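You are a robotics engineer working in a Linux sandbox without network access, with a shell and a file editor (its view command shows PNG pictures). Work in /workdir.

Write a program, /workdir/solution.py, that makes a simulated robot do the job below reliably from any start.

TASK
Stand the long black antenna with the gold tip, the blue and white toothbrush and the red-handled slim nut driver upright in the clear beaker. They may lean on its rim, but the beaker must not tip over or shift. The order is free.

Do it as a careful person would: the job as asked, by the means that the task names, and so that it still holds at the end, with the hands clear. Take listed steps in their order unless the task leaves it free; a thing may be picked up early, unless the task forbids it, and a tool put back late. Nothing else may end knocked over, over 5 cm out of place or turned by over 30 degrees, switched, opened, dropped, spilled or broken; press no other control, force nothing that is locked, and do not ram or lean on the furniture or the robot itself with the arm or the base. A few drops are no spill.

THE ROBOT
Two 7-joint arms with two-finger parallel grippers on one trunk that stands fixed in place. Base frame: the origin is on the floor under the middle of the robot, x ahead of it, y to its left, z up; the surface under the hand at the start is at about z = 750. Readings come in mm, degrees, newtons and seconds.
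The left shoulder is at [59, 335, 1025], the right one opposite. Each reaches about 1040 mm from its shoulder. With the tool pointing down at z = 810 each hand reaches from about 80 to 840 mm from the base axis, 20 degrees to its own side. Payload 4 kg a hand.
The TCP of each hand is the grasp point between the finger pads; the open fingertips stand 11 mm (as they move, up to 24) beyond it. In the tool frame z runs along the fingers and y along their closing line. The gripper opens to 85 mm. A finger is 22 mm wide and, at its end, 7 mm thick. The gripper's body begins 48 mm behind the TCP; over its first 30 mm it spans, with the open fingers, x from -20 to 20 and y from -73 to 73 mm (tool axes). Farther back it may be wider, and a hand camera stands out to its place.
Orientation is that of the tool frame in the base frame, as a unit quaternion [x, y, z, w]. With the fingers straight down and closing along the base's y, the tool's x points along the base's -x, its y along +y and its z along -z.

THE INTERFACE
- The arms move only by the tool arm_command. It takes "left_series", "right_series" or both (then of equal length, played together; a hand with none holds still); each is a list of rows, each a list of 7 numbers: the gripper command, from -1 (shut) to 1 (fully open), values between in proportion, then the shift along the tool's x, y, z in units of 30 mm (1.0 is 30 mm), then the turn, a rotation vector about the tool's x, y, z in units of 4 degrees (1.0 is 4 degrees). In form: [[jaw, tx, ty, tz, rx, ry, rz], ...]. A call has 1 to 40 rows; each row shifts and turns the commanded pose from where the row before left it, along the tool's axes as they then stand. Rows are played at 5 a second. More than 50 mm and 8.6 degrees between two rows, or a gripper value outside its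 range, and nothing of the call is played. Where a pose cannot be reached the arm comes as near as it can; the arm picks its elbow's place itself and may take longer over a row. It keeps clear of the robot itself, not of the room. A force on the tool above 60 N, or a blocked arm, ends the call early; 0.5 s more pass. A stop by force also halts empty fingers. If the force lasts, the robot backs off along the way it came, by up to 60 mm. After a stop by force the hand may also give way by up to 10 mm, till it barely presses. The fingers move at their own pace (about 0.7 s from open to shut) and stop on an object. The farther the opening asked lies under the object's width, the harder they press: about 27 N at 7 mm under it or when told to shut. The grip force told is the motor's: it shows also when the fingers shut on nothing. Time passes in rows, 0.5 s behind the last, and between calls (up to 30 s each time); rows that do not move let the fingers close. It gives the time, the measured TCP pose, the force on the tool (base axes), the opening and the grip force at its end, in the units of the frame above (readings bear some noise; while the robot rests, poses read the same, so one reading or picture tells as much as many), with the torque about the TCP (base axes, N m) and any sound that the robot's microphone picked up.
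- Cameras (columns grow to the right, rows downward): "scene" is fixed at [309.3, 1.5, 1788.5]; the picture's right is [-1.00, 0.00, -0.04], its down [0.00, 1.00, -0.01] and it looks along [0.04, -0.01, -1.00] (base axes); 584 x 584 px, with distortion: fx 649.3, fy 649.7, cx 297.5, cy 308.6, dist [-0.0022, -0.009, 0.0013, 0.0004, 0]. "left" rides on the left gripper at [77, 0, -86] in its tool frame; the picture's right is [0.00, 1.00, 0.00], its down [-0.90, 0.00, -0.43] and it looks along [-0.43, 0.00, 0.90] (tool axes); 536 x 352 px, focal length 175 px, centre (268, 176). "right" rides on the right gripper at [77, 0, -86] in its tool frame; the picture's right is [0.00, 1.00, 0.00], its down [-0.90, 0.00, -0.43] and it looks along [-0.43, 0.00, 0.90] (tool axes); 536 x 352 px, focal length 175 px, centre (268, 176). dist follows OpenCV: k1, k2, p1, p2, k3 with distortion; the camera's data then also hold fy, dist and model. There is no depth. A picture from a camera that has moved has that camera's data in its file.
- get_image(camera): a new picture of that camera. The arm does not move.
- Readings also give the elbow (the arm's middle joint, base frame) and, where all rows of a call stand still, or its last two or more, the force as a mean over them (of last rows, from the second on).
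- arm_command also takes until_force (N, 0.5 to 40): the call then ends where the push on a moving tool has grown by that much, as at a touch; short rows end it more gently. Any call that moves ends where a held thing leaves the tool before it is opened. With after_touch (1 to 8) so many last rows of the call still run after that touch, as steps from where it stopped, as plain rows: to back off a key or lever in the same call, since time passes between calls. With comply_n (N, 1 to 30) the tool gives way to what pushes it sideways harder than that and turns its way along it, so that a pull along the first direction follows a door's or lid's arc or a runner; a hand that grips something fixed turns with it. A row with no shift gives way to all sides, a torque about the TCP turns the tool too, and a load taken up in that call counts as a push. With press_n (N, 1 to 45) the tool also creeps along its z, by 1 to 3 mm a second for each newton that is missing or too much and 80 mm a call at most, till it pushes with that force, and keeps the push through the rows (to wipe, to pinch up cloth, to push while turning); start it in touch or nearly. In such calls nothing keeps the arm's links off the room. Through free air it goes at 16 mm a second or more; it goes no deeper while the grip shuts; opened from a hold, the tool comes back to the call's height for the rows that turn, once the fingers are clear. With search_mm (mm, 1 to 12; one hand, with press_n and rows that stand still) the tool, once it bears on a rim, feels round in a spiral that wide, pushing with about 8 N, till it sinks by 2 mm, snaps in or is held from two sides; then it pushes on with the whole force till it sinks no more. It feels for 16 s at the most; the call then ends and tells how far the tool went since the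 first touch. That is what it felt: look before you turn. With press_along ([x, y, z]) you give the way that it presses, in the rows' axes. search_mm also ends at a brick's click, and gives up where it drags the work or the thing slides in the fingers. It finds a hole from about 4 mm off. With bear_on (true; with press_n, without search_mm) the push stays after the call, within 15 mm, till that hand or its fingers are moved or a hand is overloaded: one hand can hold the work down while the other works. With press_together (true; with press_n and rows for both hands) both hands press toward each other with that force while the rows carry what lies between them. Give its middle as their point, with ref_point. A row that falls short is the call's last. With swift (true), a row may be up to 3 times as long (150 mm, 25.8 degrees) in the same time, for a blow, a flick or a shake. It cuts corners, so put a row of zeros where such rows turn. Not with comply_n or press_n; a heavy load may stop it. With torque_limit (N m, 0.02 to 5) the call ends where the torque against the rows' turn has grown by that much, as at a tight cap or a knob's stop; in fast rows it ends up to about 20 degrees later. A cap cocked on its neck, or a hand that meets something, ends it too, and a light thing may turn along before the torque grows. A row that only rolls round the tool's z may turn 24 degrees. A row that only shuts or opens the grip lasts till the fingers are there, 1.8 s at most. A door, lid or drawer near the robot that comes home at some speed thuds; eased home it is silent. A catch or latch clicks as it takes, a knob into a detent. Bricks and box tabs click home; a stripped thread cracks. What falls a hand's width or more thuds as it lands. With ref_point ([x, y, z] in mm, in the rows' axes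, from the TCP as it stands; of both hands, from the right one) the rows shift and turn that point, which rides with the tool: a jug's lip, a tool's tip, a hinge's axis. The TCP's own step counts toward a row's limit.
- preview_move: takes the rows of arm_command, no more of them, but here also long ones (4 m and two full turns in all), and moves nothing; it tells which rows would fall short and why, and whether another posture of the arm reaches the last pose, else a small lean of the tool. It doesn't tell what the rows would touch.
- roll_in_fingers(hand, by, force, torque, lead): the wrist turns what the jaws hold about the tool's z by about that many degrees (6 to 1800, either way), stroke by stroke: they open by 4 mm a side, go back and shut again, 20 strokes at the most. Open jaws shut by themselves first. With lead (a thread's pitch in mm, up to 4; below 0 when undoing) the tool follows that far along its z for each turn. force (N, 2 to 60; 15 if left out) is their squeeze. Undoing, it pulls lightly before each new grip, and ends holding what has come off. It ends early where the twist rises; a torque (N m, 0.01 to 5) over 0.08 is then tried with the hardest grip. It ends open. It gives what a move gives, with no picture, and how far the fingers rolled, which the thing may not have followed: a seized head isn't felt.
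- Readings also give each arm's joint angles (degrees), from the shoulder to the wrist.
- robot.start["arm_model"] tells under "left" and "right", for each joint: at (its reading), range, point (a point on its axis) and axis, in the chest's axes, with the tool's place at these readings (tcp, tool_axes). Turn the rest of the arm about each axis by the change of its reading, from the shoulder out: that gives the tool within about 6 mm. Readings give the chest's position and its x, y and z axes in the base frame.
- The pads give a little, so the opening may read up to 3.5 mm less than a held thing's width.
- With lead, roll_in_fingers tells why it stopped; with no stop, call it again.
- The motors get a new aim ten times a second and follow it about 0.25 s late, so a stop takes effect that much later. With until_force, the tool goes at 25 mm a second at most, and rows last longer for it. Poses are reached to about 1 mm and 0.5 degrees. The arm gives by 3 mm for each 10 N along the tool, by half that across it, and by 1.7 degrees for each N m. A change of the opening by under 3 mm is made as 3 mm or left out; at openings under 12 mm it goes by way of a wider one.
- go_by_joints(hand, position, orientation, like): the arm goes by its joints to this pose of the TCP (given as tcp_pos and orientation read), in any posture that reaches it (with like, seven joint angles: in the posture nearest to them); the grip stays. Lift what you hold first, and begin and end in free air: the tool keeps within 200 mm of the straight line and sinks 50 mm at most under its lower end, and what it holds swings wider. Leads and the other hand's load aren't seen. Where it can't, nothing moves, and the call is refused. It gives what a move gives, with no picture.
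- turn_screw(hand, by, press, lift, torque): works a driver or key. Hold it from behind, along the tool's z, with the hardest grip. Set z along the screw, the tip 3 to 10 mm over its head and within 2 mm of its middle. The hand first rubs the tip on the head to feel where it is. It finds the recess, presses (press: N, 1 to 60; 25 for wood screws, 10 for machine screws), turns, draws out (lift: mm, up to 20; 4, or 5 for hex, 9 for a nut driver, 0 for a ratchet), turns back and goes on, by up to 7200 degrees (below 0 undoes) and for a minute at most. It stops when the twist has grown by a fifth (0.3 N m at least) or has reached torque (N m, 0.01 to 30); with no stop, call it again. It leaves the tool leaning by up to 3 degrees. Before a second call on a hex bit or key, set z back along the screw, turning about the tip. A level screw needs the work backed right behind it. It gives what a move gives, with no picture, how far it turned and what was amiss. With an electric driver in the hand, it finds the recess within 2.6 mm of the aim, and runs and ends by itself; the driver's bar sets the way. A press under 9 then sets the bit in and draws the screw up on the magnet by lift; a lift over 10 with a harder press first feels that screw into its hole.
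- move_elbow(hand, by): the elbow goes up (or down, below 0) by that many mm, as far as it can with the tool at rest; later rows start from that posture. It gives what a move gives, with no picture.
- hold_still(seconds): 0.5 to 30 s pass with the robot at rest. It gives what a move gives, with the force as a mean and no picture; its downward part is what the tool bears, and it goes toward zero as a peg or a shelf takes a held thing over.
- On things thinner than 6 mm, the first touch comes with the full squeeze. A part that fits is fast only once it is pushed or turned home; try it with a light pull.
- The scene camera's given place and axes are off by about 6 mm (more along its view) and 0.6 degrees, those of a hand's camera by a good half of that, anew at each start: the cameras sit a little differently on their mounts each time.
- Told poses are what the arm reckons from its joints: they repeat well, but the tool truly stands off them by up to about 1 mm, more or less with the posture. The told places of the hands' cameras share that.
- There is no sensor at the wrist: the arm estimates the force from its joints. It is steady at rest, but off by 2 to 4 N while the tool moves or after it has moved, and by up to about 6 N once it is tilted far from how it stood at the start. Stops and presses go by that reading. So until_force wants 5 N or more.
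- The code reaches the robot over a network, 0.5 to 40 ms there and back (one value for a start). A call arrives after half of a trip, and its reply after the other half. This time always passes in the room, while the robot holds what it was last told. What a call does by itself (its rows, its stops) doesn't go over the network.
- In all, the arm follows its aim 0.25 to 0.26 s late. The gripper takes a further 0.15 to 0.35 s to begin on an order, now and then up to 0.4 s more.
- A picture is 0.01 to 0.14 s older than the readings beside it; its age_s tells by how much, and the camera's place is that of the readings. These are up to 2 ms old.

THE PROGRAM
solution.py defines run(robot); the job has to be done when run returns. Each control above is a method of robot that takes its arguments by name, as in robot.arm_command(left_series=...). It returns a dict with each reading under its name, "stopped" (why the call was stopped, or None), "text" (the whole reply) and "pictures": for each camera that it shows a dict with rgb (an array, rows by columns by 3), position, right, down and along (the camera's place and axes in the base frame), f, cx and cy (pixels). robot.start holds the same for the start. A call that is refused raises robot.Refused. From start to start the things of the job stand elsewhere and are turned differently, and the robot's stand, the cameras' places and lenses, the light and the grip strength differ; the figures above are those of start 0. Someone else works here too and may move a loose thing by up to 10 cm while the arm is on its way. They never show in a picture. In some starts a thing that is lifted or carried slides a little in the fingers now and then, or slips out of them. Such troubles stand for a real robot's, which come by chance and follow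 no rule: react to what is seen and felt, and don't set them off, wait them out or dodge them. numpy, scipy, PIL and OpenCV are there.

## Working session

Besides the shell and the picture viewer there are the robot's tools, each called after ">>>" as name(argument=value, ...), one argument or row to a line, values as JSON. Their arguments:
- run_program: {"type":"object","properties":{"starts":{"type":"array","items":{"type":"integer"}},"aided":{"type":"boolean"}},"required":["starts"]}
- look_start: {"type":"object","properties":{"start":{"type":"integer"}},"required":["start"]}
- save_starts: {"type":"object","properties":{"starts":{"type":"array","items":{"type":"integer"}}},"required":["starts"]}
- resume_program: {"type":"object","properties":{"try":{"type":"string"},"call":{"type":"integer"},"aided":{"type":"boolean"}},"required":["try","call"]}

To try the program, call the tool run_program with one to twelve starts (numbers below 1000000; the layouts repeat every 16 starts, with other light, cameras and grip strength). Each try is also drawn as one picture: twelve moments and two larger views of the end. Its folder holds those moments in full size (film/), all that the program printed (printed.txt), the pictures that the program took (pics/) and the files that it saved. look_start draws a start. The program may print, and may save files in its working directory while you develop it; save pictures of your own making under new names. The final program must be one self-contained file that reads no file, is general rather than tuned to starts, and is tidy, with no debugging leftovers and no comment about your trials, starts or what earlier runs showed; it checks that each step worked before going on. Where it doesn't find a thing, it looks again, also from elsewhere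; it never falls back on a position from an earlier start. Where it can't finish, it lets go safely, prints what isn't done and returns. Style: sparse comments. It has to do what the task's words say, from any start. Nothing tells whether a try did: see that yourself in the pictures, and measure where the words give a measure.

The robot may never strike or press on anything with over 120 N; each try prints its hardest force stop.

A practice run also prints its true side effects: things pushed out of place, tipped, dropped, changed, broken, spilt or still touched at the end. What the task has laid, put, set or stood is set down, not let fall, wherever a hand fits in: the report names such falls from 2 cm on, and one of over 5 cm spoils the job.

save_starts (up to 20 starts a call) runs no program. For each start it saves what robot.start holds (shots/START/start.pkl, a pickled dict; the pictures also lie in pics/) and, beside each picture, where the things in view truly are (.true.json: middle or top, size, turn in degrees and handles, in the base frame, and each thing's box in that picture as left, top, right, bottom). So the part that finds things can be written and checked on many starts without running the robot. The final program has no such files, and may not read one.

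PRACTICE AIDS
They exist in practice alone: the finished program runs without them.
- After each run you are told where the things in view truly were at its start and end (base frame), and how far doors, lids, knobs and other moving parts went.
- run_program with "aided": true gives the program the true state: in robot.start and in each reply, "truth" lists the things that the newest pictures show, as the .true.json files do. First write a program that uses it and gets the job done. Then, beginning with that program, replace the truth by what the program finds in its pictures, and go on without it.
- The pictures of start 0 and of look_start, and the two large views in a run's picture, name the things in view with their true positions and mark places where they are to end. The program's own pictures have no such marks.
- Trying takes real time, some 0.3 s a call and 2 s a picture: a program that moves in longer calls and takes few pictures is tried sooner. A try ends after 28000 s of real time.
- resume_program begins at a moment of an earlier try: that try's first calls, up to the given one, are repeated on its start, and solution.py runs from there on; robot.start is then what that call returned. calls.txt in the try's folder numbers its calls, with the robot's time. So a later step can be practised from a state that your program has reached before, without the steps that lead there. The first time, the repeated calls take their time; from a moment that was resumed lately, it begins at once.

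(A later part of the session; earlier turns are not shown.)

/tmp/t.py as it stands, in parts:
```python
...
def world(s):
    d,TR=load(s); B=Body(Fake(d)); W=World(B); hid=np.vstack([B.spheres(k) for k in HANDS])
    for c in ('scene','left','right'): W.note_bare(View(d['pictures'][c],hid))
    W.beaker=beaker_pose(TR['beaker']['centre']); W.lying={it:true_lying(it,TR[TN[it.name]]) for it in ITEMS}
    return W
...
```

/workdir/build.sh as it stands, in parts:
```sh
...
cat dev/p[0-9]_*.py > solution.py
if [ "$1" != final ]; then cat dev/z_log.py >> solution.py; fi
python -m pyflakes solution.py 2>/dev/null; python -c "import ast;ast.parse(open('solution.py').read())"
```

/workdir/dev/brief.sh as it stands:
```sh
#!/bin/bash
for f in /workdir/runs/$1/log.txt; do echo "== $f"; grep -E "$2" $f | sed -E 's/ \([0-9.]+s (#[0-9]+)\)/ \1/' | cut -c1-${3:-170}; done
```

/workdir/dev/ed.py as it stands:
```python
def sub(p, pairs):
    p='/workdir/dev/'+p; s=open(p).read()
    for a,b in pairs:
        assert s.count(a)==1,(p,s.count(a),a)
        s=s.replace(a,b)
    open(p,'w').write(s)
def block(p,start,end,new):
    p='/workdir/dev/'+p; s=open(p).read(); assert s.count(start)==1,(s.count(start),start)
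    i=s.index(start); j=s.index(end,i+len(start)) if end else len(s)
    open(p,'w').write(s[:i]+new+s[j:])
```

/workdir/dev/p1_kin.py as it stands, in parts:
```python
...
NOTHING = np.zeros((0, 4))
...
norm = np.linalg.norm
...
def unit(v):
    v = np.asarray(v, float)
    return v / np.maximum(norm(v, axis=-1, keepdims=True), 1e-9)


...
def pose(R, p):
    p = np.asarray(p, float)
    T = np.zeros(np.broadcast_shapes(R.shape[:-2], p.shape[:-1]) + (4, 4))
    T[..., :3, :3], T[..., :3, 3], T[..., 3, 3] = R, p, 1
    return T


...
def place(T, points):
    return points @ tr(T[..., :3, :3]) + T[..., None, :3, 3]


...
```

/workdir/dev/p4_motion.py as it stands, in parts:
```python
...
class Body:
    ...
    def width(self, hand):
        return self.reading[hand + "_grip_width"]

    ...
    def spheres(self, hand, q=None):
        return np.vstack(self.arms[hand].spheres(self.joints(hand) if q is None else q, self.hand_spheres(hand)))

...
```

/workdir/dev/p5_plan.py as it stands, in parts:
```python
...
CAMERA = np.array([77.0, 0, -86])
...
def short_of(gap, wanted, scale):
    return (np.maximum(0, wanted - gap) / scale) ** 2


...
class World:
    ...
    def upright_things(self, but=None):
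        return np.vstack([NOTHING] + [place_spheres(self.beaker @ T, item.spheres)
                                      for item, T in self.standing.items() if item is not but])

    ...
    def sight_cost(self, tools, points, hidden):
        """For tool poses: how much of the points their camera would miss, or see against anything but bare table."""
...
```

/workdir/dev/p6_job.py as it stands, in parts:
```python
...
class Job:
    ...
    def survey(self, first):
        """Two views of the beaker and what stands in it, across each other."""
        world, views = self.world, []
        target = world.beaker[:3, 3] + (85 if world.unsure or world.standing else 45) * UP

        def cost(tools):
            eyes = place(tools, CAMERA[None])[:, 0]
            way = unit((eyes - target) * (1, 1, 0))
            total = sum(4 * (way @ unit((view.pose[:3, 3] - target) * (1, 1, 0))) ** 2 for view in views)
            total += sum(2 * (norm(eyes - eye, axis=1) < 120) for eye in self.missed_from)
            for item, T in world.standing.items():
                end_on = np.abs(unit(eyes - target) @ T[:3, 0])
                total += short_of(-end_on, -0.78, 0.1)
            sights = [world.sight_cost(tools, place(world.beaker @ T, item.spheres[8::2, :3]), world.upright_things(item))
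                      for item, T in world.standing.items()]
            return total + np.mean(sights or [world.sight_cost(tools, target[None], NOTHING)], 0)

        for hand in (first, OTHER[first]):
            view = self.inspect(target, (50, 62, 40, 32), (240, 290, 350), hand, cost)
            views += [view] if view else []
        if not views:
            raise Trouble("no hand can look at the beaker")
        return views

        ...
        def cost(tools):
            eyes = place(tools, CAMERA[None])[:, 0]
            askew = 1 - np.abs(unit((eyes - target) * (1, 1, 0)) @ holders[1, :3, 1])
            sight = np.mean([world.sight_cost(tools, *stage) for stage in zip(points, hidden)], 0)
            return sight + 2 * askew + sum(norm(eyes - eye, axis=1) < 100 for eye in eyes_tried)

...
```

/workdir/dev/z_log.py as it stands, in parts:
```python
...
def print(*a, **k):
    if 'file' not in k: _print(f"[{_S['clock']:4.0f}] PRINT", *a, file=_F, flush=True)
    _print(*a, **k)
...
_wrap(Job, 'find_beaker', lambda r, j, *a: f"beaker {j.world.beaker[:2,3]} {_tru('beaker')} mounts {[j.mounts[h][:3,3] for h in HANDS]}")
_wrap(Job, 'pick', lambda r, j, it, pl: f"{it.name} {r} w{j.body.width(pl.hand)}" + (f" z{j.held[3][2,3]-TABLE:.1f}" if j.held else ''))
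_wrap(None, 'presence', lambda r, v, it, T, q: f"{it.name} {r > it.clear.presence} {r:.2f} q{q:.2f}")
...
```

>>> run_program(
  starts=[206,209,300,301,302,303],
)

```text
start 206: the program ran to its end; ended at 468 s after 211 calls; force stops 0; side effects: none; picture: runs/019_start206/film.png
truly, at the start (base frame, mm): toothbrush middle [435.0, -207.0, 758.0], turned 64.0 degrees; beaker middle [281.0, -243.0, 785.0], turned 23.0 degrees; nut driver middle [618.0, 43.0, 759.0], turned -145.0 degrees; long antenna middle [358.0, 29.0, 755.0], turned 10.0 degrees; sponge middle [340.0, -380.0, 766.0]; third head strap link middle [670.0, -90.0, 762.0], turned to -0.0 degrees (shut -60.0, open 60.0); fourth head strap link middle [691.0, -64.0, 762.0], turned to -0.0 degrees (shut -60.0, open 60.0); second head strap link middle [683.0, -119.0, 762.0], turned to -0.0 degrees (shut -60.0, open 60.0); fifth head strap link middle [726.0, -57.0, 762.0], turned to -0.0 degrees (shut -60.0, open 60.0); spiral cable wrap middle [708.0, -102.0, 756.0], turned 112.0 degrees; front right bare motor middle [612.0, -284.0, 771.0], turned to -0.0 degrees (shut 0.0, open 360.0); first head strap link middle [709.0, -134.0, 762.0], turned to -0.0 degrees (shut -60.0, open 60.0); sixth head strap link middle [758.0, -62.0, 762.0], turned to -0.0 degrees (shut -60.0, open 60.0)
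truly, at the end (base frame, mm): toothbrush middle [274.0, -206.0, 837.0], turned 114.0 degrees; beaker middle [281.0, -243.0, 785.0], turned 23.0 degrees; nut driver middle [278.0, -255.0, 831.0], turned 165.0 degrees; long antenna middle [317.0, -268.0, 856.0], turned 117.0 degrees; cleaning dish middle [340.0, -530.0, 763.0], turned 180.0 degrees; pliers middle [372.0, -680.0, 758.0], turned -100.0 degrees; dish cloth middle [399.0, 520.0, 751.0], its own corners [[534.0, 681.0, 751.0], [240.0, 654.0, 752.0], [262.0, 361.0, 751.0], [560.0, 383.0, 752.0]], 100% lying open; sponge middle [340.0, -380.0, 766.0]
truly, parts that move: third head strap link turns from -60 (shut) to 60 (open) degrees: -0 at the start, -0 to -0 on the way, -0 at the end; fourth head strap link turns from -60 (shut) to 60 (open) degrees: -0 at the start, -0 to -0 on the way, -0 at the end; second head strap link turns from -60 (shut) to 60 (open) degrees: -0 at the start, -0 to -0 on the way, -0 at the end; fifth head strap link turns from -60 (shut) to 60 (open) degrees: -0 at the start, -0 to -0 on the way, -0 at the end; front right bare motor turns from 0 (shut) to 360 (open) degrees: -0 at the start, -0 to -0 on the way, -0 at the end; first head strap link turns from -60 (shut) to 60 (open) degrees: -0 at the start, -0 to -0 on the way, -0 at the end; sixth head strap link turns from -60 (shut) to 60 (open) degrees: -0 at the start, -0 to -0 on the way, -0 at the end; front left bare motor turns from 0 (shut) to 360 (open) degrees: 0 at the start, 0 to 0 on the way, 0 at the end
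All three stand in the beaker.

start 209: the program ran to its end; ended at 447 s after 213 calls; force stops 0; side effects: none; picture: runs/019_start209/film.png
truly, at the start (base frame, mm): toothbrush middle [503.0, -220.0, 758.0], turned -120.0 degrees; beaker middle [413.0, -16.0, 785.0], turned 115.0 degrees; nut driver middle [673.0, 69.0, 759.0], turned 97.0 degrees; long antenna middle [471.0, 285.0, 755.0], turned 9.0 degrees; front right bare motor middle [612.0, -284.0, 771.0], turned to -0.0 degrees (shut 0.0, open 360.0); dish cloth middle [399.0, 520.0, 751.0], its own corners [[533.0, 681.0, 751.0], [239.0, 654.0, 752.0], [262.0, 361.0, 751.0], [560.0, 384.0, 752.0]], 100% lying open; third head strap link middle [670.0, -89.0, 762.0], turned to -0.0 degrees (shut -60.0, open 60.0); second head strap link middle [683.0, -118.0, 762.0], turned to -0.0 degrees (shut -60.0, open 60.0); sponge middle [340.0, -380.0, 766.0]; fourth head strap link middle [691.0, -63.0, 762.0], turned to -0.0 degrees (shut -60.0, open 60.0); first head strap link middle [709.0, -134.0, 762.0], turned to -0.0 degrees (shut -60.0, open 60.0); spiral cable wrap middle [708.0, -102.0, 756.0], turned 112.0 degrees; fifth head strap link middle [726.0, -57.0, 762.0], turned to -0.0 degrees (shut -60.0, open 60.0); rear right bare motor middle [754.0, -237.0, 771.0], turned to -0.0 degrees (shut 0.0, open 360.0)
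truly, at the end (base frame, mm): toothbrush middle [503.0, -220.0, 758.0], turned -120.0 degrees; beaker middle [413.0, -16.0, 785.0], turned 115.0 degrees; nut driver middle [404.0, -27.0, 832.0], turned 80.0 degrees; long antenna middle [471.0, 285.0, 755.0], turned 9.0 degrees; third head strap link middle [670.0, -89.0, 762.0], turned to -0.0 degrees (shut -60.0, open 60.0); fourth head strap link middle [691.0, -63.0, 762.0], turned to -0.0 degrees (shut -60.0, open 60.0); second head strap link middle [683.0, -118.0, 762.0], turned to -0.0 degrees (shut -60.0, open 60.0); fifth head strap link middle [726.0, -57.0, 762.0], turned to -0.0 degrees (shut -60.0, open 60.0); spiral cable wrap middle [708.0, -102.0, 756.0], turned 112.0 degrees; first head strap link middle [709.0, -134.0, 762.0], turned to -0.0 degrees (shut -60.0, open 60.0); sixth head strap link middle [758.0, -61.0, 762.0], turned to -0.0 degrees (shut -60.0, open 60.0); seventh head strap link middle [788.0, -51.0, 761.0], turned to -0.0 degrees (shut -60.0, open 60.0); front right bare motor middle [612.0, -284.0, 771.0], turned to -0.0 degrees (shut 0.0, open 360.0); eighth head strap link middle [822.0, -21.0, 762.0], turned to -0.0 degrees (shut -60.0, open 60.0); ninth head strap link middle [851.0, -7.0, 761.0], turned to -0.0 degrees (shut -60.0, open 60.0); rear right bare motor middle [754.0, -237.0, 771.0], turned to -0.0 degrees (shut 0.0, open 360.0)
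truly, parts that move: front right bare motor turns from 0 (shut) to 360 (open) degrees: -0 at the start, -0 to -0 on the way, -0 at the end; third head strap link turns from -60 (shut) to 60 (open) degrees: -0 at the start, -0 to -0 on the way, -0 at the end; second head strap link turns from -60 (shut) to 60 (open) degrees: -0 at the start, -0 to -0 on the way, -0 at the end; fourth head strap link turns from -60 (shut) to 60 (open) degrees: -0 at the start, -0 to -0 on the way, -0 at the end; first head strap link turns from -60 (shut) to 60 (open) degrees: -0 at the start, -0 to -0 on the way, -0 at the end; fifth head strap link turns from -60 (shut) to 60 (open) degrees: -0 at the start, -0 to -0 on the way, -0 at the end; rear right bare motor turns from 0 (shut) to 360 (open) degrees: -0 at the start, -0 to -0 on the way, -0 at the end; sixth head strap link turns from -60 (shut) to 60 (open) degrees: -0 at the start, -0 to -0 on the way, -0 at the end
Setback: the nut driver is not in the fingers
Setback: the nut driver is not in the fingers
Setback: the nut driver is not in the fingers
CRASH UFuncTypeError(<ufunc 'add'>, 'same_kind', dtype('float64'), dtype('int64'), 2)

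start 300: the program ran to its end; ended at 542 s after 242 calls; force stops 0; side effects: none; picture: runs/019_start300/film.png
truly, at the start (base frame, mm): toothbrush middle [538.0, -105.0, 758.0], turned 123.0 degrees; beaker middle [388.0, -222.0, 785.0], turned 117.0 degrees; nut driver middle [257.0, 188.0, 759.0], turned -26.0 degrees; long antenna middle [622.0, 144.0, 755.0], turned -27.0 degrees; sponge middle [340.0, -380.0, 766.0]; front right bare motor middle [612.0, -284.0, 771.0], turned to -0.0 degrees (shut 0.0, open 360.0); fourth head strap link middle [691.0, -63.0, 762.0], turned to -0.0 degrees (shut -60.0, open 60.0); third head strap link middle [670.0, -89.0, 762.0], turned to -0.0 degrees (shut -60.0, open 60.0); fifth head strap link middle [726.0, -57.0, 762.0], turned to -0.0 degrees (shut -60.0, open 60.0); dish cloth middle [399.0, 520.0, 751.0], its own corners [[533.0, 681.0, 751.0], [239.0, 654.0, 752.0], [262.0, 361.0, 751.0], [560.0, 384.0, 752.0]], 100% lying open
truly, at the end (base frame, mm): toothbrush middle [366.0, -198.0, 844.0], turned 136.0 degrees; beaker middle [388.0, -222.0, 785.0], turned 117.0 degrees; nut driver middle [393.0, -235.0, 831.0], turned -4.0 degrees; long antenna middle [434.0, -220.0, 853.0], turned 175.0 degrees; cleaning dish middle [340.0, -530.0, 763.0], turned -180.0 degrees; pliers middle [372.0, -680.0, 758.0], turned -100.0 degrees; dish cloth middle [399.0, 520.0, 751.0], its own corners [[533.0, 681.0, 751.0], [239.0, 654.0, 752.0], [262.0, 361.0, 751.0], [560.0, 384.0, 752.0]], 100% lying open; sponge middle [340.0, -380.0, 766.0]
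truly, parts that move: front right bare motor turns from 0 (shut) to 360 (open) degrees: -0 at the start, -0 to -0 on the way, -0 at the end; fourth head strap link turns from -60 (shut) to 60 (open) degrees: -0 at the start, -0 to -0 on the way, -0 at the end; third head strap link turns from -60 (shut) to 60 (open) degrees: -0 at the start, -0 to -0 on the way, -0 at the end; fifth head strap link turns from -60 (shut) to 60 (open) degrees: -0 at the start, -0 to -0 on the way, -0 at the end; second head strap link turns from -60 (shut) to 60 (open) degrees: -0 at the start, -0 to -0 on the way, -0 at the end; first head strap link turns from -60 (shut) to 60 (open) degrees: -0 at the start, -0 to -0 on the way, -0 at the end; rear right bare motor turns from 0 (shut) to 360 (open) degrees: -0 at the start, -0 to -0 on the way, -0 at the end; front left bare motor turns from 0 (shut) to 360 (open) degrees: 0 at the start, 0 to 0 on the way, 0 at the end
All three stand in the beaker.

start 301: the program ran to its end; ended at 451 s after 209 calls; force stops 0; side effects: none; picture: runs/019_start301/film.png
truly, at the start (base frame, mm): toothbrush middle [588.0, 42.0, 758.0], turned -180.0 degrees; beaker middle [362.0, 16.0, 785.0], turned 74.0 degrees; nut driver middle [375.0, 313.0, 759.0], turned -175.0 degrees; long antenna middle [586.0, 256.0, 755.0], turned -143.0 degrees; dish cloth middle [399.0, 570.0, 751.0], its own corners [[534.0, 731.0, 751.0], [240.0, 704.0, 752.0], [262.0, 411.0, 751.0], [560.0, 433.0, 752.0]], 100% lying open; drawstring bag middle [852.0, 274.0, 752.0], its own corners [[979.0, 420.0, 758.0], [769.0, 451.0, 754.0], [729.0, 142.0, 756.0], [940.0, 120.0, 751.0]], 98% lying open; third head strap link middle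 [670.0, -40.0, 762.0], turned to -0.0 degrees (shut -60.0, open 60.0)
truly, at the end (base frame, mm): toothbrush middle [346.0, 45.0, 843.0], turned 122.0 degrees; beaker middle [362.0, 16.0, 785.0], turned 74.0 degrees; nut driver middle [363.0, 1.0, 831.0], turned -83.0 degrees; long antenna middle [404.0, -1.0, 855.0], turned 160.0 degrees; pliers middle [372.0, -630.0, 758.0], turned -100.0 degrees; cleaning dish middle [340.0, -480.0, 763.0], turned 180.0 degrees; dish cloth middle [399.0, 570.0, 751.0], its own corners [[534.0, 731.0, 751.0], [240.0, 704.0, 752.0], [262.0, 411.0, 751.0], [560.0, 433.0, 752.0]], 100% lying open; sponge middle [340.0, -330.0, 766.0]
truly, parts that move: third head strap link turns from -60 (shut) to 60 (open) degrees: -0 at the start, -0 to -0 on the way, -0 at the end; front right bare motor turns from 0 (shut) to 360 (open) degrees: -0 at the start, -0 to -0 on the way, -0 at the end; second head strap link turns from -60 (shut) to 60 (open) degrees: -0 at the start, -0 to -0 on the way, -0 at the end; first head strap link turns from -60 (shut) to 60 (open) degrees: -0 at the start, -0 to -0 on the way, -0 at the end; fourth head strap link turns from -60 (shut) to 60 (open) degrees: -0 at the start, -0 to -0 on the way, -0 at the end; rear right bare motor turns from 0 (shut) to 360 (open) degrees: -0 at the start, -0 to -0 on the way, -0 at the end; front left bare motor turns from 0 (shut) to 360 (open) degrees: 0 at the start, 0 to 0 on the way, 0 at the end; fifth head strap link turns from -60 (shut) to 60 (open) degrees: -0 at the start, -0 to -0 on the way, -0 at the end
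All three stand in the beaker.

start 302: the program ran to its end; ended at 587 s after 263 calls; force stops 0; side effects: none; picture: runs/019_start302/film.png
truly, at the start (base frame, mm): toothbrush middle [435.0, -207.0, 758.0], turned 64.0 degrees; beaker middle [281.0, -243.0, 785.0], turned 23.0 degrees; nut driver middle [618.0, 43.0, 759.0], turned -145.0 degrees; long antenna middle [358.0, 29.0, 755.0], turned 10.0 degrees; front right bare motor middle [612.0, -284.0, 771.0], turned to -0.0 degrees (shut 0.0, open 360.0); sponge middle [340.0, -380.0, 766.0]; bare quadcopter middle [715.0, -338.0, 780.0], turned -162.0 degrees; front left bare motor middle [663.0, -442.0, 771.0], turned to 0.0 degrees (shut 0.0, open 360.0); second head strap link middle [683.0, -119.0, 762.0], turned to -0.0 degrees (shut -60.0, open 60.0); third head strap link middle [670.0, -90.0, 762.0], turned to -0.0 degrees (shut -60.0, open 60.0); first head strap link middle [709.0, -134.0, 762.0], turned to -0.0 degrees (shut -60.0, open 60.0); rear right bare motor middle [754.0, -238.0, 771.0], turned to -0.0 degrees (shut 0.0, open 360.0); cleaning dish middle [340.0, -530.0, 763.0], turned 180.0 degrees; spiral cable wrap middle [708.0, -102.0, 756.0], turned 112.0 degrees; fourth head strap link middle [691.0, -64.0, 762.0], turned to -0.0 degrees (shut -60.0, open 60.0); fifth head strap link middle [726.0, -57.0, 762.0], turned to -0.0 degrees (shut -60.0, open 60.0)
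truly, at the end (base frame, mm): toothbrush middle [270.0, -211.0, 843.0], turned 115.0 degrees; beaker middle [281.0, -243.0, 785.0], turned 22.0 degrees; nut driver middle [276.0, -256.0, 831.0], turned -41.0 degrees; long antenna middle [327.0, -253.0, 854.0], turned 175.0 degrees; cleaning dish middle [340.0, -530.0, 763.0], turned 180.0 degrees; pliers middle [372.0, -680.0, 758.0], turned -100.0 degrees; dish cloth middle [399.0, 520.0, 751.0], its own corners [[534.0, 681.0, 751.0], [240.0, 654.0, 752.0], [262.0, 361.0, 751.0], [560.0, 383.0, 752.0]], 100% lying open; sponge middle [340.0, -380.0, 766.0]; alcohol bottle middle [440.0, -900.0, 824.0], turned 150.0 degrees
truly, parts that move: front right bare motor turns from 0 (shut) to 360 (open) degrees: -0 at the start, -0 to -0 on the way, -0 at the end; front left bare motor turns from 0 (shut) to 360 (open) degrees: 0 at the start, 0 to 0 on the way, 0 at the end; second head strap link turns from -60 (shut) to 60 (open) degrees: -0 at the start, -0 to -0 on the way, -0 at the end; third head strap link turns from -60 (shut) to 60 (open) degrees: -0 at the start, -0 to -0 on the way, -0 at the end; first head strap link turns from -60 (shut) to 60 (open) degrees: -0 at the start, -0 to -0 on the way, -0 at the end; rear right bare motor turns from 0 (shut) to 360 (open) degrees: -0 at the start, -0 to -0 on the way, -0 at the end; fourth head strap link turns from -60 (shut) to 60 (open) degrees: -0 at the start, -0 to -0 on the way, -0 at the end; fifth head strap link turns from -60 (shut) to 60 (open) degrees: -0 at the start, -0 to -0 on the way, -0 at the end
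All three stand in the beaker.

start 303: the program ran to its end; ended at 479 s after 218 calls; force stops 0; side effects: none; picture: runs/019_start303/film.png
truly, at the start (base frame, mm): toothbrush middle [486.0, -168.0, 758.0], turned -106.0 degrees; beaker middle [308.0, -47.0, 785.0], turned 121.0 degrees; nut driver middle [368.0, 93.0, 759.0], turned -94.0 degrees; long antenna middle [586.0, 119.0, 755.0], turned -117.0 degrees; sponge middle [340.0, -180.0, 766.0]; front left bare motor middle [663.0, -242.0, 771.0], turned to 0.0 degrees (shut 0.0, open 360.0); cleaning dish middle [340.0, -330.0, 763.0], turned 180.0 degrees; front right bare motor middle [612.0, -84.0, 771.0], turned to -0.0 degrees (shut 0.0, open 360.0); bare quadcopter middle [716.0, -138.0, 780.0], turned -162.0 degrees; pliers middle [372.0, -480.0, 758.0], turned -100.0 degrees; anticlockwise spare propeller middle [700.0, -476.0, 758.0], turned -90.0 degrees; third head strap link middle [670.0, 110.0, 762.0], turned to -0.0 degrees (shut -60.0, open 60.0); rear left bare motor middle [806.0, -196.0, 771.0], turned to 0.0 degrees (shut 0.0, open 360.0); fourth head strap link middle [691.0, 136.0, 762.0], turned to -0.0 degrees (shut -60.0, open 60.0)
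truly, at the end (base frame, mm): toothbrush middle [307.0, -11.0, 842.0], turned 94.0 degrees; beaker middle [308.0, -47.0, 785.0], turned 120.0 degrees; nut driver middle [304.0, -58.0, 831.0], turned 97.0 degrees; long antenna middle [353.0, -55.0, 855.0], turned -176.0 degrees; alcohol bottle middle [440.0, -700.0, 824.0], turned 150.0 degrees; pliers middle [372.0, -480.0, 758.0], turned -100.0 degrees; dish cloth middle [399.0, 720.0, 751.0], its own corners [[534.0, 881.0, 751.0], [240.0, 854.0, 752.0], [262.0, 561.0, 751.0], [560.0, 583.0, 752.0]], 100% lying open; cleaning dish middle [340.0, -330.0, 763.0], turned 180.0 degrees; third right small parts cabinet drawer middle [354.0, -955.0, 852.0], slid to 0.0 (shut 0.0, open 125.0)
truly, parts that move: front left bare motor turns from 0 (shut) to 360 (open) degrees: 0 at the start, 0 to 0 on the way, 0 at the end; front right bare motor turns from 0 (shut) to 360 (open) degrees: -0 at the start, -0 to -0 on the way, -0 at the end; third head strap link turns from -60 (shut) to 60 (open) degrees: -0 at the start, -0 to -0 on the way, -0 at the end; rear left bare motor turns from 0 (shut) to 360 (open) degrees: 0 at the start, 0 to 0 on the way, 0 at the end; fourth head strap link turns from -60 (shut) to 60 (open) degrees: -0 at the start, -0 to -0 on the way, -0 at the end; second head strap link turns from -60 (shut) to 60 (open) degrees: -0 at the start, -0 to -0 on the way, -0 at the end; rear right bare motor turns from 0 (shut) to 360 (open) degrees: -0 at the start, -0 to -0 on the way, -0 at the end; first head strap link turns from -60 (shut) to 60 (open) degrees: -0 at the start, -0 to -0 on the way, -0 at the end
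All three stand in the beaker.
```

```bash
cd /workdir && dev/brief.sh '019_*' "PRINT|STOP|BARRED|REFUSED|presence.*True|pick |plan " 150 | head -120; cat /tmp/s6.log; cat dev/exp6.py | head -40
```

```text
== /workdir/runs/019_start206/log.txt
[  90] plan nut driver (0.8, 'left', 118, 0, -1) #38
[ 135] pick nut driver True w6.1 z23.3 #54
[ 219] presence nut driver True 0.57 q0.32 #99
[ 219] plan antenna (3.6, 'left', 115, 0, -1) #99
[ 243] pick antenna True w6.7 z23.7 #110
[ 331] presence nut driver True 0.45 q0.20 #157
[ 331] presence antenna True 0.66 q0.41 #157
[ 331] plan toothbrush (2.7, 'left', 125, 0, -1) #157
[ 372] pick toothbrush True w10.1 z23.5 #170
[ 446] presence nut driver True 0.44 q0.19 #206
[ 446] presence antenna True 0.69 q0.44 #206
[ 446] presence toothbrush True 0.57 q0.32 #206
[ 468] PRINT All three stand in the beaker.
== /workdir/runs/019_start209/log.txt
[  76] plan nut driver (1.1, 'left', 118, 0, -1) #29
[ 111] pick nut driver True w5.6 z24.6 #44
[ 114]   STOP 46 arm_command stopped in row 7 (left hand): the held thing left the tool; the commanded p | None
[ 114] PRINT Setback: the nut driver is not in the fingers
[ 168] plan nut driver (8.4, 'left', 118, 12, 1) #76
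[ 192] pick nut driver True w6.0 z27.0 #86
[ 202]   STOP 90 go_by_joints stopped (left hand): the held thing left the tool; the commanded pose is no | None
[ 202] PRINT Setback: the nut driver is not in the fingers
[ 286] plan nut driver (1.0, 'right', 118, 0, -1) #135
[ 324] pick nut driver True w5.6 z24.3 #153
[ 326]   STOP 154 arm_command stopped in row 5 (right hand): the held thing left the tool; the commanded  | None
[ 326] PRINT Setback: the nut driver is not in the fingers
[ 380] plan nut driver (1.2, 'left', 104, 0, -1) #182
[ 406] pick nut driver True w5.6 z24.4 #191
[ 442]   STOP 210 arm_command stopped in row 10 (left hand): the force on the tool changed by as much as  | None
[ 447] PRINT CRASH UFuncTypeError(<ufunc 'add'>, 'same_kind', dtype('float64'), dtype('int64'), 2)
== /workdir/runs/019_start300/log.txt
[  86] plan nut driver (1.5, 'right', 118, 0, -1) #33
[ 115] pick nut driver True w6.0 z24.2 #43
[ 161]   STOP 66 arm_command stopped in row 6 (right hand): the force on the tool changed by as much as  | None
[ 204] presence nut driver True 0.52 q0.27 #88
[ 204] plan antenna (4.3, 'left', 115, 0, -1) #88
[ 243] pick antenna True w7.6 z23.8 #105
[ 333] presence nut driver True 0.53 q0.28 #150
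[ 333] presence antenna True 0.85 q0.60 #150
[ 333] plan toothbrush (2.4, 'left', 125, 0, -1) #150
[ 390] pick toothbrush False w31.6 #172
[ 390] plan toothbrush (2.2, 'left', 125, 0, -1) #172
[ 422] pick toothbrush True w10.0 z24.0 #189
[ 432] follow REFUSED left [ 23.9  33.2  -6.2  99.3  67.5 -13.  -86.9] tool[672.8 -60.6 973.1] #193
[ 516] presence nut driver True 0.45 q0.20 #234
[ 516] presence antenna True 0.91 q0.66 #234
[ 516] presence toothbrush True 0.44 q0.26 #234
[ 542] PRINT All three stand in the beaker.
== /workdir/runs/019_start301/log.txt
[  83] plan nut driver (1.3, 'right', 118, 0, -1) #37
[ 125] pick nut driver True w6.0 z24.1 #55
[ 211] presence nut driver True 0.42 q0.17 #100
[ 211] plan antenna (4.5, 'left', 115, 0, -1) #100
[ 242] pick antenna True w7.2 z24.3 #116
[ 332] presence nut driver True 0.51 q0.26 #159
[ 332] presence antenna True 0.88 q0.63 #159
[ 332] plan toothbrush (2.1, 'left', 125, 0, -1) #159
[ 358] pick toothbrush True w9.9 z24.2 #169
[ 430] presence nut driver True 0.41 q0.16 #205
[ 430] presence antenna True 0.81 q0.56 #205
[ 430] presence toothbrush True 0.62 q0.37 #205
[ 451] PRINT All three stand in the beaker.
== /workdir/runs/019_start302/log.txt
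[  80] plan nut driver (0.8, 'left', 118, 0, -1) #33
[ 125] pick nut driver True w5.9 z24.2 #49
[ 209] presence nut driver True 0.54 q0.29 #94
[ 209] plan antenna (2.7, 'left', 115, 0, -1) #94
[ 233] pick antenna False w85.0 #105
[ 233] plan antenna (2.7, 'left', 115, 0, -1) #105
[ 252] pick antenna True w8.0 z24.3 #114
[ 341] presence nut driver True 0.53 q0.28 #160
[ 341] presence antenna True 0.76 q0.51 #160
[ 341] plan toothbrush (1.8, 'left', 125, 0, -1) #160
[ 378] pick toothbrush True w10.1 z24.0 #173
[ 452] presence nut driver True 0.49 q0.24 #208
[ 452] presence antenna True 0.77 q0.52 #208
[ 563] presence nut driver True 0.48 q0.23 #257
[ 563] presence antenna True 0.87 q0.62 #257
[ 563] presence toothbrush True 0.50 q0.30 #257
[ 587] PRINT All three stand in the beaker.
== /workdir/runs/019_start303/log.txt
[  80] plan nut driver (0.9, 'left', 118, 0, -1) #34
[ 120] pick nut driver True w6.0 z23.6 #51
[ 215] presence nut driver True 0.53 q0.28 #100
[ 215] plan antenna (4.1, 'left', 115, 0, -1) #100
[ 246] pick antenna True w7.1 z23.6 #112
[ 342] presence nut driver True 0.43 q0.18 #160
[ 342] presence antenna True 0.82 q0.57 #160
[ 342] plan toothbrush (3.4, 'left', 125, 0, -1) #160
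[ 371] pick toothbrush True w10.0 z23.8 #170
[ 403]   STOP 187 arm_command stopped in row 8 (left hand): the force on the tool changed by as much as w | None
[ 455] presence nut driver True 0.43 q0.18 #212
[ 455] presence antenna True 0.81 q0.56 #212
[ 455] presence toothbrush True 0.65 q0.40 #212
[ 479] PRINT All three stand in the beaker.

_TH={'nut driver': [[0.0183, 0.2208, 0.9751, 412.0595], [0.009, -0.9753, 0.2207, -2.0464], [0.9998, 0.0047, -0.0198, 753.1467], [0.0, 0.0, 0.0, 1.0]], 'antenna': [[0.1512, 0.9725, -0.1771, 428.6395], [0.0843, 0.1658, 0.9825, -15.2781], [0.9849, -0.1635, -0.0569, 753.6234], [0.0, 0.0, 0.0, 1.0]], 'toothbrush': [[-0.1904, -0.0743, -0.9789, 408.6649], [-0.0867, 0.9945, -0.0586, -7.83], [0.9779, 0.0738, -0.1958, 753.6697], [0.0, 0.0, 0.0, 1.0]], 'beaker': [[1.0, 0.0, 0.0, 413.5506], [0.0, 1.0, 0.0, -15.8432], [0.0, 0.0, 1.0, 750.0], [0.0, 0.0, 0.0, 1.0]]}
_AM={'left': {'at': [-16.85, 31.0, -56.6, 77.07, 25.58, 85.15, 142.14], 'range': [[-175.0, 175.0], [-126.0, 126.0], [-175.0, 175.0], [2.0, 145.0], [-175.0, 175.0], [-117.0, 117.0], [-175.0, 175.0]], 'point': [[60.0, 330.0, -128.4], [58.4, 335.1, 0.0], [160.3, 372.7, 180.3], [260.7, 399.4, 363.4], [421.2, 267.2, 348.5], [504.4, 202.2, 339.5], [504.3, 202.1, 172.1]], 'axis': [[0.0, 0.0, -1.0], [-0.2899, 0.9571, 0.0], [0.493, 0.1493, 0.8571], [0.5253, 0.7343, -0.43], [0.7863, -0.612, -0.0846], [0.6142, 0.7891, 0.0001], [-0.0001, 0.0002, -1.0]], 'slides': [False, False, False, False, False, False, False], 'tcp': [504.3, 202.1, 30.0], 'tool_axes': [[-1.0, 0.0006, 0.0001], [0.0006, 1.0, 0.0002], [-0.0001, 0.0002, -1.0]]}, 'right': {'at': [-14.97, 18.33, -52.23, 85.16, 14.47, 83.57, 142.49], 'range': [[-175.0, 175.0], [-126.0, 126.0], [-175.0, 175.0], [2.0, 145.0], [-175.0, 175.0], [-117.0, 117.0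], [-175.0, 175.0]], 'point': [[60.0, -330.0, -128.4], [58.6, -335.2, 0.0], [120.9, -358.4, 199.7], [181.2, -370.5, 401.0], [342.0, -239.6, 379.3], [425.4, -175.4, 367.4], [425.3, -175.2, 200.0]], 'axis': [[0.0, 0.0, 1.0], [0.2584, 0.966, 0.0], [-0.3038, 0.0812, -0.9493], [-0.5667, 0.7856, 0.2486], [-0.7888, -0.6044, 0.1118], [-0.6082, 0.7938, 0.0003], [0.0, -0.0004, 1.0]], 'slides': [False, False, False, False, False, False, False], 'tcp': [425.3, -175.1, 57.9], 'tool_axes': [[-1.0, 0.0009, 0.0], [0.0009, 1.0, 0.0004], [0.0, 0.0004, -1.0]]}}
def run(robot):
    R=_R(robot); R.start=dict(robot.start); print(sorted(R.start)[:6], "arm_model" in R.start); R.start.setdefault("arm_model",_AM)
    j=Job(R); w=j.world; w.beaker=np.array(_TH["beaker"])
    w.standing={i:inverse(w.beaker)@np.array(_TH[i.name]) for i in ITEMS}
    for h in HANDS: print(h,np.degrees(j.body.joints(h)),j.body.tool(h)[:3,3],"parked",np.degrees(w.parked[h]))
    globals()["_WATCH"]=True
    f=j.body.follow
    def g(h,route,check):
        print("route",h,[np.degrees(q) for q in route])
        def c():
            b=j.body; print("  at",np.degrees(b.joints(h)),b.tool(h)[:3,3],"gap",gaps(b.spheres(h),w.obstacles()).round(0))
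        return f(h,route,c)
    j.body.follow=g
    for h in HANDS: j.park(h)
```

```bash
cd /workdir && cat > /tmp/e3.py <<'EOF'
exec(open('/workdir/dev/ed.py').read())
block('p6_job.py','        def cost(tools):\n            eyes = place(tools, CAMERA[None])[:, 0]\n            way =','        for hand in (first','''        def cost(tools):
            eyes = place(tools, CAMERA[None])[:, 0]
            way = unit((eyes - target) * (1, 1, 0))
            alike = sum(4 * (way @ unit((view.pose[:3, 3] - target) * (1, 1, 0))) ** 2 for view in views)
            in_vain = sum(2 * (norm(eyes - eye, axis=1) < 120) for eye in self.missed_from)
            end_on = sum(short_of(-np.abs(unit(eyes - target) @ T[:3, 0]), -0.78, 0.1) for T in world.standing.values())
            sights = [world.sight_cost(tools, place(world.beaker @ T, item.spheres[8::2, :3]), world.upright_things(item))
                      for item, T in world.standing.items()]
            return alike + in_vain + end_on + np.mean(sights or [world.sight_cost(tools, target[None], NOTHING)], 0)

''')
sub('z_log.py',[("""w{j.body.width(pl.hand)}" + (""","""w{j.body.width(pl.hand)} F{j.body.reading[pl.hand + '_finger_force']}" + (""")])
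EOF
python /tmp/e3.py; sed -n 42,48p runs/019_start209/calls.txt | cut -c1-200; cat > solution.py <<'EOF'
import numpy as np
def run(robot):
    def show(tag):
        r=robot.get_image(camera='left'); t=[t for t in r['truth'] if t['name']=='nut driver']
        print(tag,round(r['clock'],1),r['left_tcp_pos'],r['left_grip_width'],r['left_finger_force'],r['left_force'],t and (t[0]['centre'],t[0]['tilt'],t[0]['foot_top_z']))
    show('start')
    for k in range(9):
        r=robot.arm_command(left_series=[[-1,0,0,-0.2,0,0,0]]*2)
        show(r['stopped'] and r['stopped'][:60])
EOF
```

```text
42 107.0 s get_image
43 110.0 s arm_command
44 111.1 s arm_command
45 112.6 s arm_command
46 114.4 s arm_command
47 115.7 s arm_command
48 118.3 s go_by_joints
```

>>> resume_program(
  try="019_start209",
  call=44,
  aided=true,
)

```text
start 209: the program crashed; ended at 111 s after 1 calls; force stops 0; side effects: nut driver is still touched; picture: runs/020_start209/film.png
truly, at the start (base frame, mm): toothbrush middle [503.0, -220.0, 758.0], turned -120.0 degrees; beaker middle [413.0, -16.0, 785.0], turned 115.0 degrees; nut driver middle [673.0, 69.0, 759.0], turned 97.0 degrees; long antenna middle [471.0, 285.0, 755.0], turned 9.0 degrees; front right bare motor middle [612.0, -284.0, 771.0], turned to -0.0 degrees (shut 0.0, open 360.0); dish cloth middle [399.0, 520.0, 751.0], its own corners [[533.0, 681.0, 751.0], [239.0, 654.0, 752.0], [262.0, 361.0, 751.0], [560.0, 384.0, 752.0]], 100% lying open; third head strap link middle [670.0, -89.0, 762.0], turned to -0.0 degrees (shut -60.0, open 60.0); second head strap link middle [683.0, -118.0, 762.0], turned to -0.0 degrees (shut -60.0, open 60.0); sponge middle [340.0, -380.0, 766.0]; fourth head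 strap link middle [691.0, -63.0, 762.0], turned to -0.0 degrees (shut -60.0, open 60.0); first head strap link middle [709.0, -134.0, 762.0], turned to -0.0 degrees (shut -60.0, open 60.0); spiral cable wrap middle [708.0, -102.0, 756.0], turned 112.0 degrees; fifth head strap link middle [726.0, -57.0, 762.0], turned to -0.0 degrees (shut -60.0, open 60.0); rear right bare motor middle [754.0, -237.0, 771.0], turned to -0.0 degrees (shut 0.0, open 360.0)
truly, at the end (base frame, mm): toothbrush middle [503.0, -220.0, 758.0], turned -120.0 degrees; beaker middle [413.0, -16.0, 785.0], turned 115.0 degrees; nut driver middle [672.0, 69.0, 759.0], turned 97.0 degrees; long antenna middle [471.0, 285.0, 755.0], turned 9.0 degrees; fourth head strap link middle [691.0, -63.0, 762.0], turned to -0.0 degrees (shut -60.0, open 60.0); fifth head strap link middle [726.0, -57.0, 762.0], turned to -0.0 degrees (shut -60.0, open 60.0); sixth head strap link middle [758.0, -61.0, 762.0], turned to -0.0 degrees (shut -60.0, open 60.0); third head strap link middle [670.0, -89.0, 762.0], turned to -0.0 degrees (shut -60.0, open 60.0); seventh head strap link middle [788.0, -51.0, 761.0], turned to -0.0 degrees (shut -60.0, open 60.0); eighth head strap link middle [822.0, -21.0, 762.0], turned to -0.0 degrees (shut -60.0, open 60.0); spiral cable wrap middle [708.0, -102.0, 756.0], turned 112.0 degrees; ninth head strap link middle [851.0, -7.0, 761.0], turned to -0.0 degrees (shut -60.0, open 60.0); drawstring bag middle [852.0, 224.0, 752.0], its own corners [[978.0, 371.0, 758.0], [769.0, 402.0, 754.0], [729.0, 92.0, 756.0], [940.0, 70.0, 751.0]], 98% lying open; second head strap link middle [683.0, -118.0, 762.0], turned to -0.0 degrees (shut -60.0, open 60.0); head strap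 elastic middle [858.0, -40.0, 755.0]; first head strap link middle [709.0, -134.0, 762.0], turned to -0.0 degrees (shut -60.0, open 60.0)
truly, parts that move: front right bare motor turns from 0 (shut) to 360 (open) degrees: -0 at the start, -0 to -0 on the way, -0 at the end; third head strap link turns from -60 (shut) to 60 (open) degrees: -0 at the start, -0 to -0 on the way, -0 at the end; second head strap link turns from -60 (shut) to 60 (open) degrees: -0 at the start, -0 to -0 on the way, -0 at the end; fourth head strap link turns from -60 (shut) to 60 (open) degrees: -0 at the start, -0 to -0 on the way, -0 at the end; first head strap link turns from -60 (shut) to 60 (open) degrees: -0 at the start, -0 to -0 on the way, -0 at the end; fifth head strap link turns from -60 (shut) to 60 (open) degrees: -0 at the start, -0 to -0 on the way, -0 at the end; rear right bare motor turns from 0 (shut) to 360 (open) degrees: -0 at the start, -0 to -0 on the way, -0 at the end; sixth head strap link turns from -60 (shut) to 60 (open) degrees: -0 at the start, -0 to -0 on the way, -0 at the end
Traceback (most recent call last):
  File "solution.py", line 6, in run
    show('start')
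    ~~~~^^^^^^^^^
  File "solution.py", line 5, in show
    print(tag,round(r['clock'],1),r['left_tcp_pos'],r['left_grip_width'],r['left_finger_force'],r['left_force'],t and (t[0]['centre'],t[0]['tilt'],t[0]['foot_top_z']))
                    ~^^^^^^^^^
KeyError: 'clock'
```

```bash
cd /workdir && cat > solution.py <<'EOF'
import numpy as np
def run(robot):
    def show(r):
        t=[t for t in robot.get_image(camera='left')['truth'] if t['name']=='nut driver']
        print((r.get('stopped') or '')[:50],r.get('clock'),r['left_tcp_pos'],r['left_grip_width'],r['left_finger_force'],r['left_force'],t and (t[0]['centre'],t[0]['tilt'],t[0]['foot_top_z']))
    show(robot.start)
    for k in range(10):
        show(robot.arm_command(left_series=[[-1,0,0,-0.2,0,0,0]]*2))
EOF
```

```text
(no output)
```

>>> resume_program(
  try="019_start209",
  call=44,
  aided=true,
)

```text
start 209: the program ran to its end; ended at 121 s after 21 calls; force stops 0; side effects: none; picture: runs/021_start209/film.png
truly, at the start (base frame, mm): toothbrush middle [503.0, -220.0, 758.0], turned -120.0 degrees; beaker middle [413.0, -16.0, 785.0], turned 115.0 degrees; nut driver middle [673.0, 69.0, 759.0], turned 97.0 degrees; long antenna middle [471.0, 285.0, 755.0], turned 9.0 degrees; front right bare motor middle [612.0, -284.0, 771.0], turned to -0.0 degrees (shut 0.0, open 360.0); dish cloth middle [399.0, 520.0, 751.0], its own corners [[533.0, 681.0, 751.0], [239.0, 654.0, 752.0], [262.0, 361.0, 751.0], [560.0, 384.0, 752.0]], 100% lying open; third head strap link middle [670.0, -89.0, 762.0], turned to -0.0 degrees (shut -60.0, open 60.0); second head strap link middle [683.0, -118.0, 762.0], turned to -0.0 degrees (shut -60.0, open 60.0); sponge middle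 [340.0, -380.0, 766.0]; fourth head strap link middle [691.0, -63.0, 762.0], turned to -0.0 degrees (shut -60.0, open 60.0); first head strap link middle [709.0, -134.0, 762.0], turned to -0.0 degrees (shut -60.0, open 60.0); spiral cable wrap middle [708.0, -102.0, 756.0], turned 112.0 degrees; fifth head strap link middle [726.0, -57.0, 762.0], turned to -0.0 degrees (shut -60.0, open 60.0); rear right bare motor middle [754.0, -237.0, 771.0], turned to -0.0 degrees (shut 0.0, open 360.0)
truly, at the end (base frame, mm): toothbrush middle [503.0, -220.0, 758.0], turned -120.0 degrees; beaker middle [413.0, -16.0, 785.0], turned 115.0 degrees; nut driver middle [662.0, 164.0, 759.0], turned 97.0 degrees; long antenna middle [471.0, 285.0, 755.0], turned 9.0 degrees; fourth head strap link middle [691.0, -63.0, 762.0], turned to -0.0 degrees (shut -60.0, open 60.0); fifth head strap link middle [726.0, -57.0, 762.0], turned to -0.0 degrees (shut -60.0, open 60.0); sixth head strap link middle [758.0, -61.0, 762.0], turned to -0.0 degrees (shut -60.0, open 60.0); third head strap link middle [670.0, -89.0, 762.0], turned to -0.0 degrees (shut -60.0, open 60.0); seventh head strap link middle [788.0, -51.0, 761.0], turned to -0.0 degrees (shut -60.0, open 60.0); eighth head strap link middle [822.0, -21.0, 762.0], turned to -0.0 degrees (shut -60.0, open 60.0); ninth head strap link middle [851.0, -7.0, 761.0], turned to -0.0 degrees (shut -60.0, open 60.0); spiral cable wrap middle [708.0, -102.0, 756.0], turned 112.0 degrees; drawstring bag middle [852.0, 224.0, 752.0], its own corners [[978.0, 371.0, 758.0], [769.0, 402.0, 754.0], [729.0, 92.0, 756.0], [940.0, 70.0, 751.0]], 98% lying open; second head strap link middle [683.0, -118.0, 762.0], turned to -0.0 degrees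 (shut -60.0, open 60.0); head strap elastic middle [858.0, -40.0, 755.0]; first head strap link middle [709.0, -134.0, 762.0], turned to -0.0 degrees (shut -60.0, open 60.0)
truly, parts that move: front right bare motor turns from 0 (shut) to 360 (open) degrees: -0 at the start, -0 to -0 on the way, -0 at the end; third head strap link turns from -60 (shut) to 60 (open) degrees: -0 at the start, -0 to -0 on the way, -0 at the end; second head strap link turns from -60 (shut) to 60 (open) degrees: -0 at the start, -0 to -0 on the way, -0 at the end; fourth head strap link turns from -60 (shut) to 60 (open) degrees: -0 at the start, -0 to -0 on the way, -0 at the end; first head strap link turns from -60 (shut) to 60 (open) degrees: -0 at the start, -0 to -0 on the way, -0 at the end; fifth head strap link turns from -60 (shut) to 60 (open) degrees: -0 at the start, -0 to -0 on the way, -0 at the end; rear right bare motor turns from 0 (shut) to 360 (open) degrees: -0 at the start, -0 to -0 on the way, -0 at the end; sixth head strap link turns from -60 (shut) to 60 (open) degrees: -0 at the start, -0 to -0 on the way, -0 at the end
 111.1 [667.5, 107.5, 774.7] 5.6 31.8 [0.1, -1.4, 2.8] ([672.0, 69.0, 759.0], 0, [750.0, 768.0])
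 112.0 [667.0, 108.0, 784.7] 5.6 31.5 [0.7, -0.1, -1.8] ([672.0, 70.0, 769.0], 0, [760.0, 778.0])
 113.0 [667.2, 108.5, 797.4] 5.6 31.9 [0.3, 0.5, -0.9] ([672.0, 70.0, 781.0], 0, [773.0, 790.0])
 114.0 [667.0, 108.3, 809.2] 5.6 31.5 [0.0, -1.6, -1.6] ([672.0, 70.0, 793.0], 0, [784.0, 802.0])
 115.0 [667.3, 108.1, 821.3] 5.6 31.7 [0.8, 0.5, -1.3] ([672.0, 70.0, 806.0], 0, [797.0, 814.0])
 115.9 [667.0, 108.4, 833.3] 5.6 31.8 [-0.8, 0.6, -1.9] ([672.0, 70.0, 818.0], 0, [809.0, 826.0])
 116.9 [667.0, 108.6, 846.0] 5.6 32.0 [0.2, 0.1, -0.7] ([672.0, 70.0, 830.0], 0, [821.0, 839.0])
 117.9 [667.4, 108.2, 857.3] 5.6 31.8 [1.3, 1.2, -1.0] ([672.0, 70.0, 841.0], 0, [832.0, 850.0])
 118.9 [667.3, 108.3, 869.3] 5.6 32.0 [0.5, -0.4, -1.3] ([672.0, 70.0, 854.0], 0, [845.0, 862.0])
 119.8 [667.2, 108.5, 881.6] 5.6 31.9 [0.6, 0.3, -1.3] ([672.0, 70.0, 866.0], 0, [857.0, 874.0])
stopped in row 2 (left hand): the held thing left  121.0 [667.3, 108.3, 893.3] 0.0 25.5 [0.1, 0.0, -0.7] ([662.0, 164.0, 759.0], 0, [750.0, 767.0])
```

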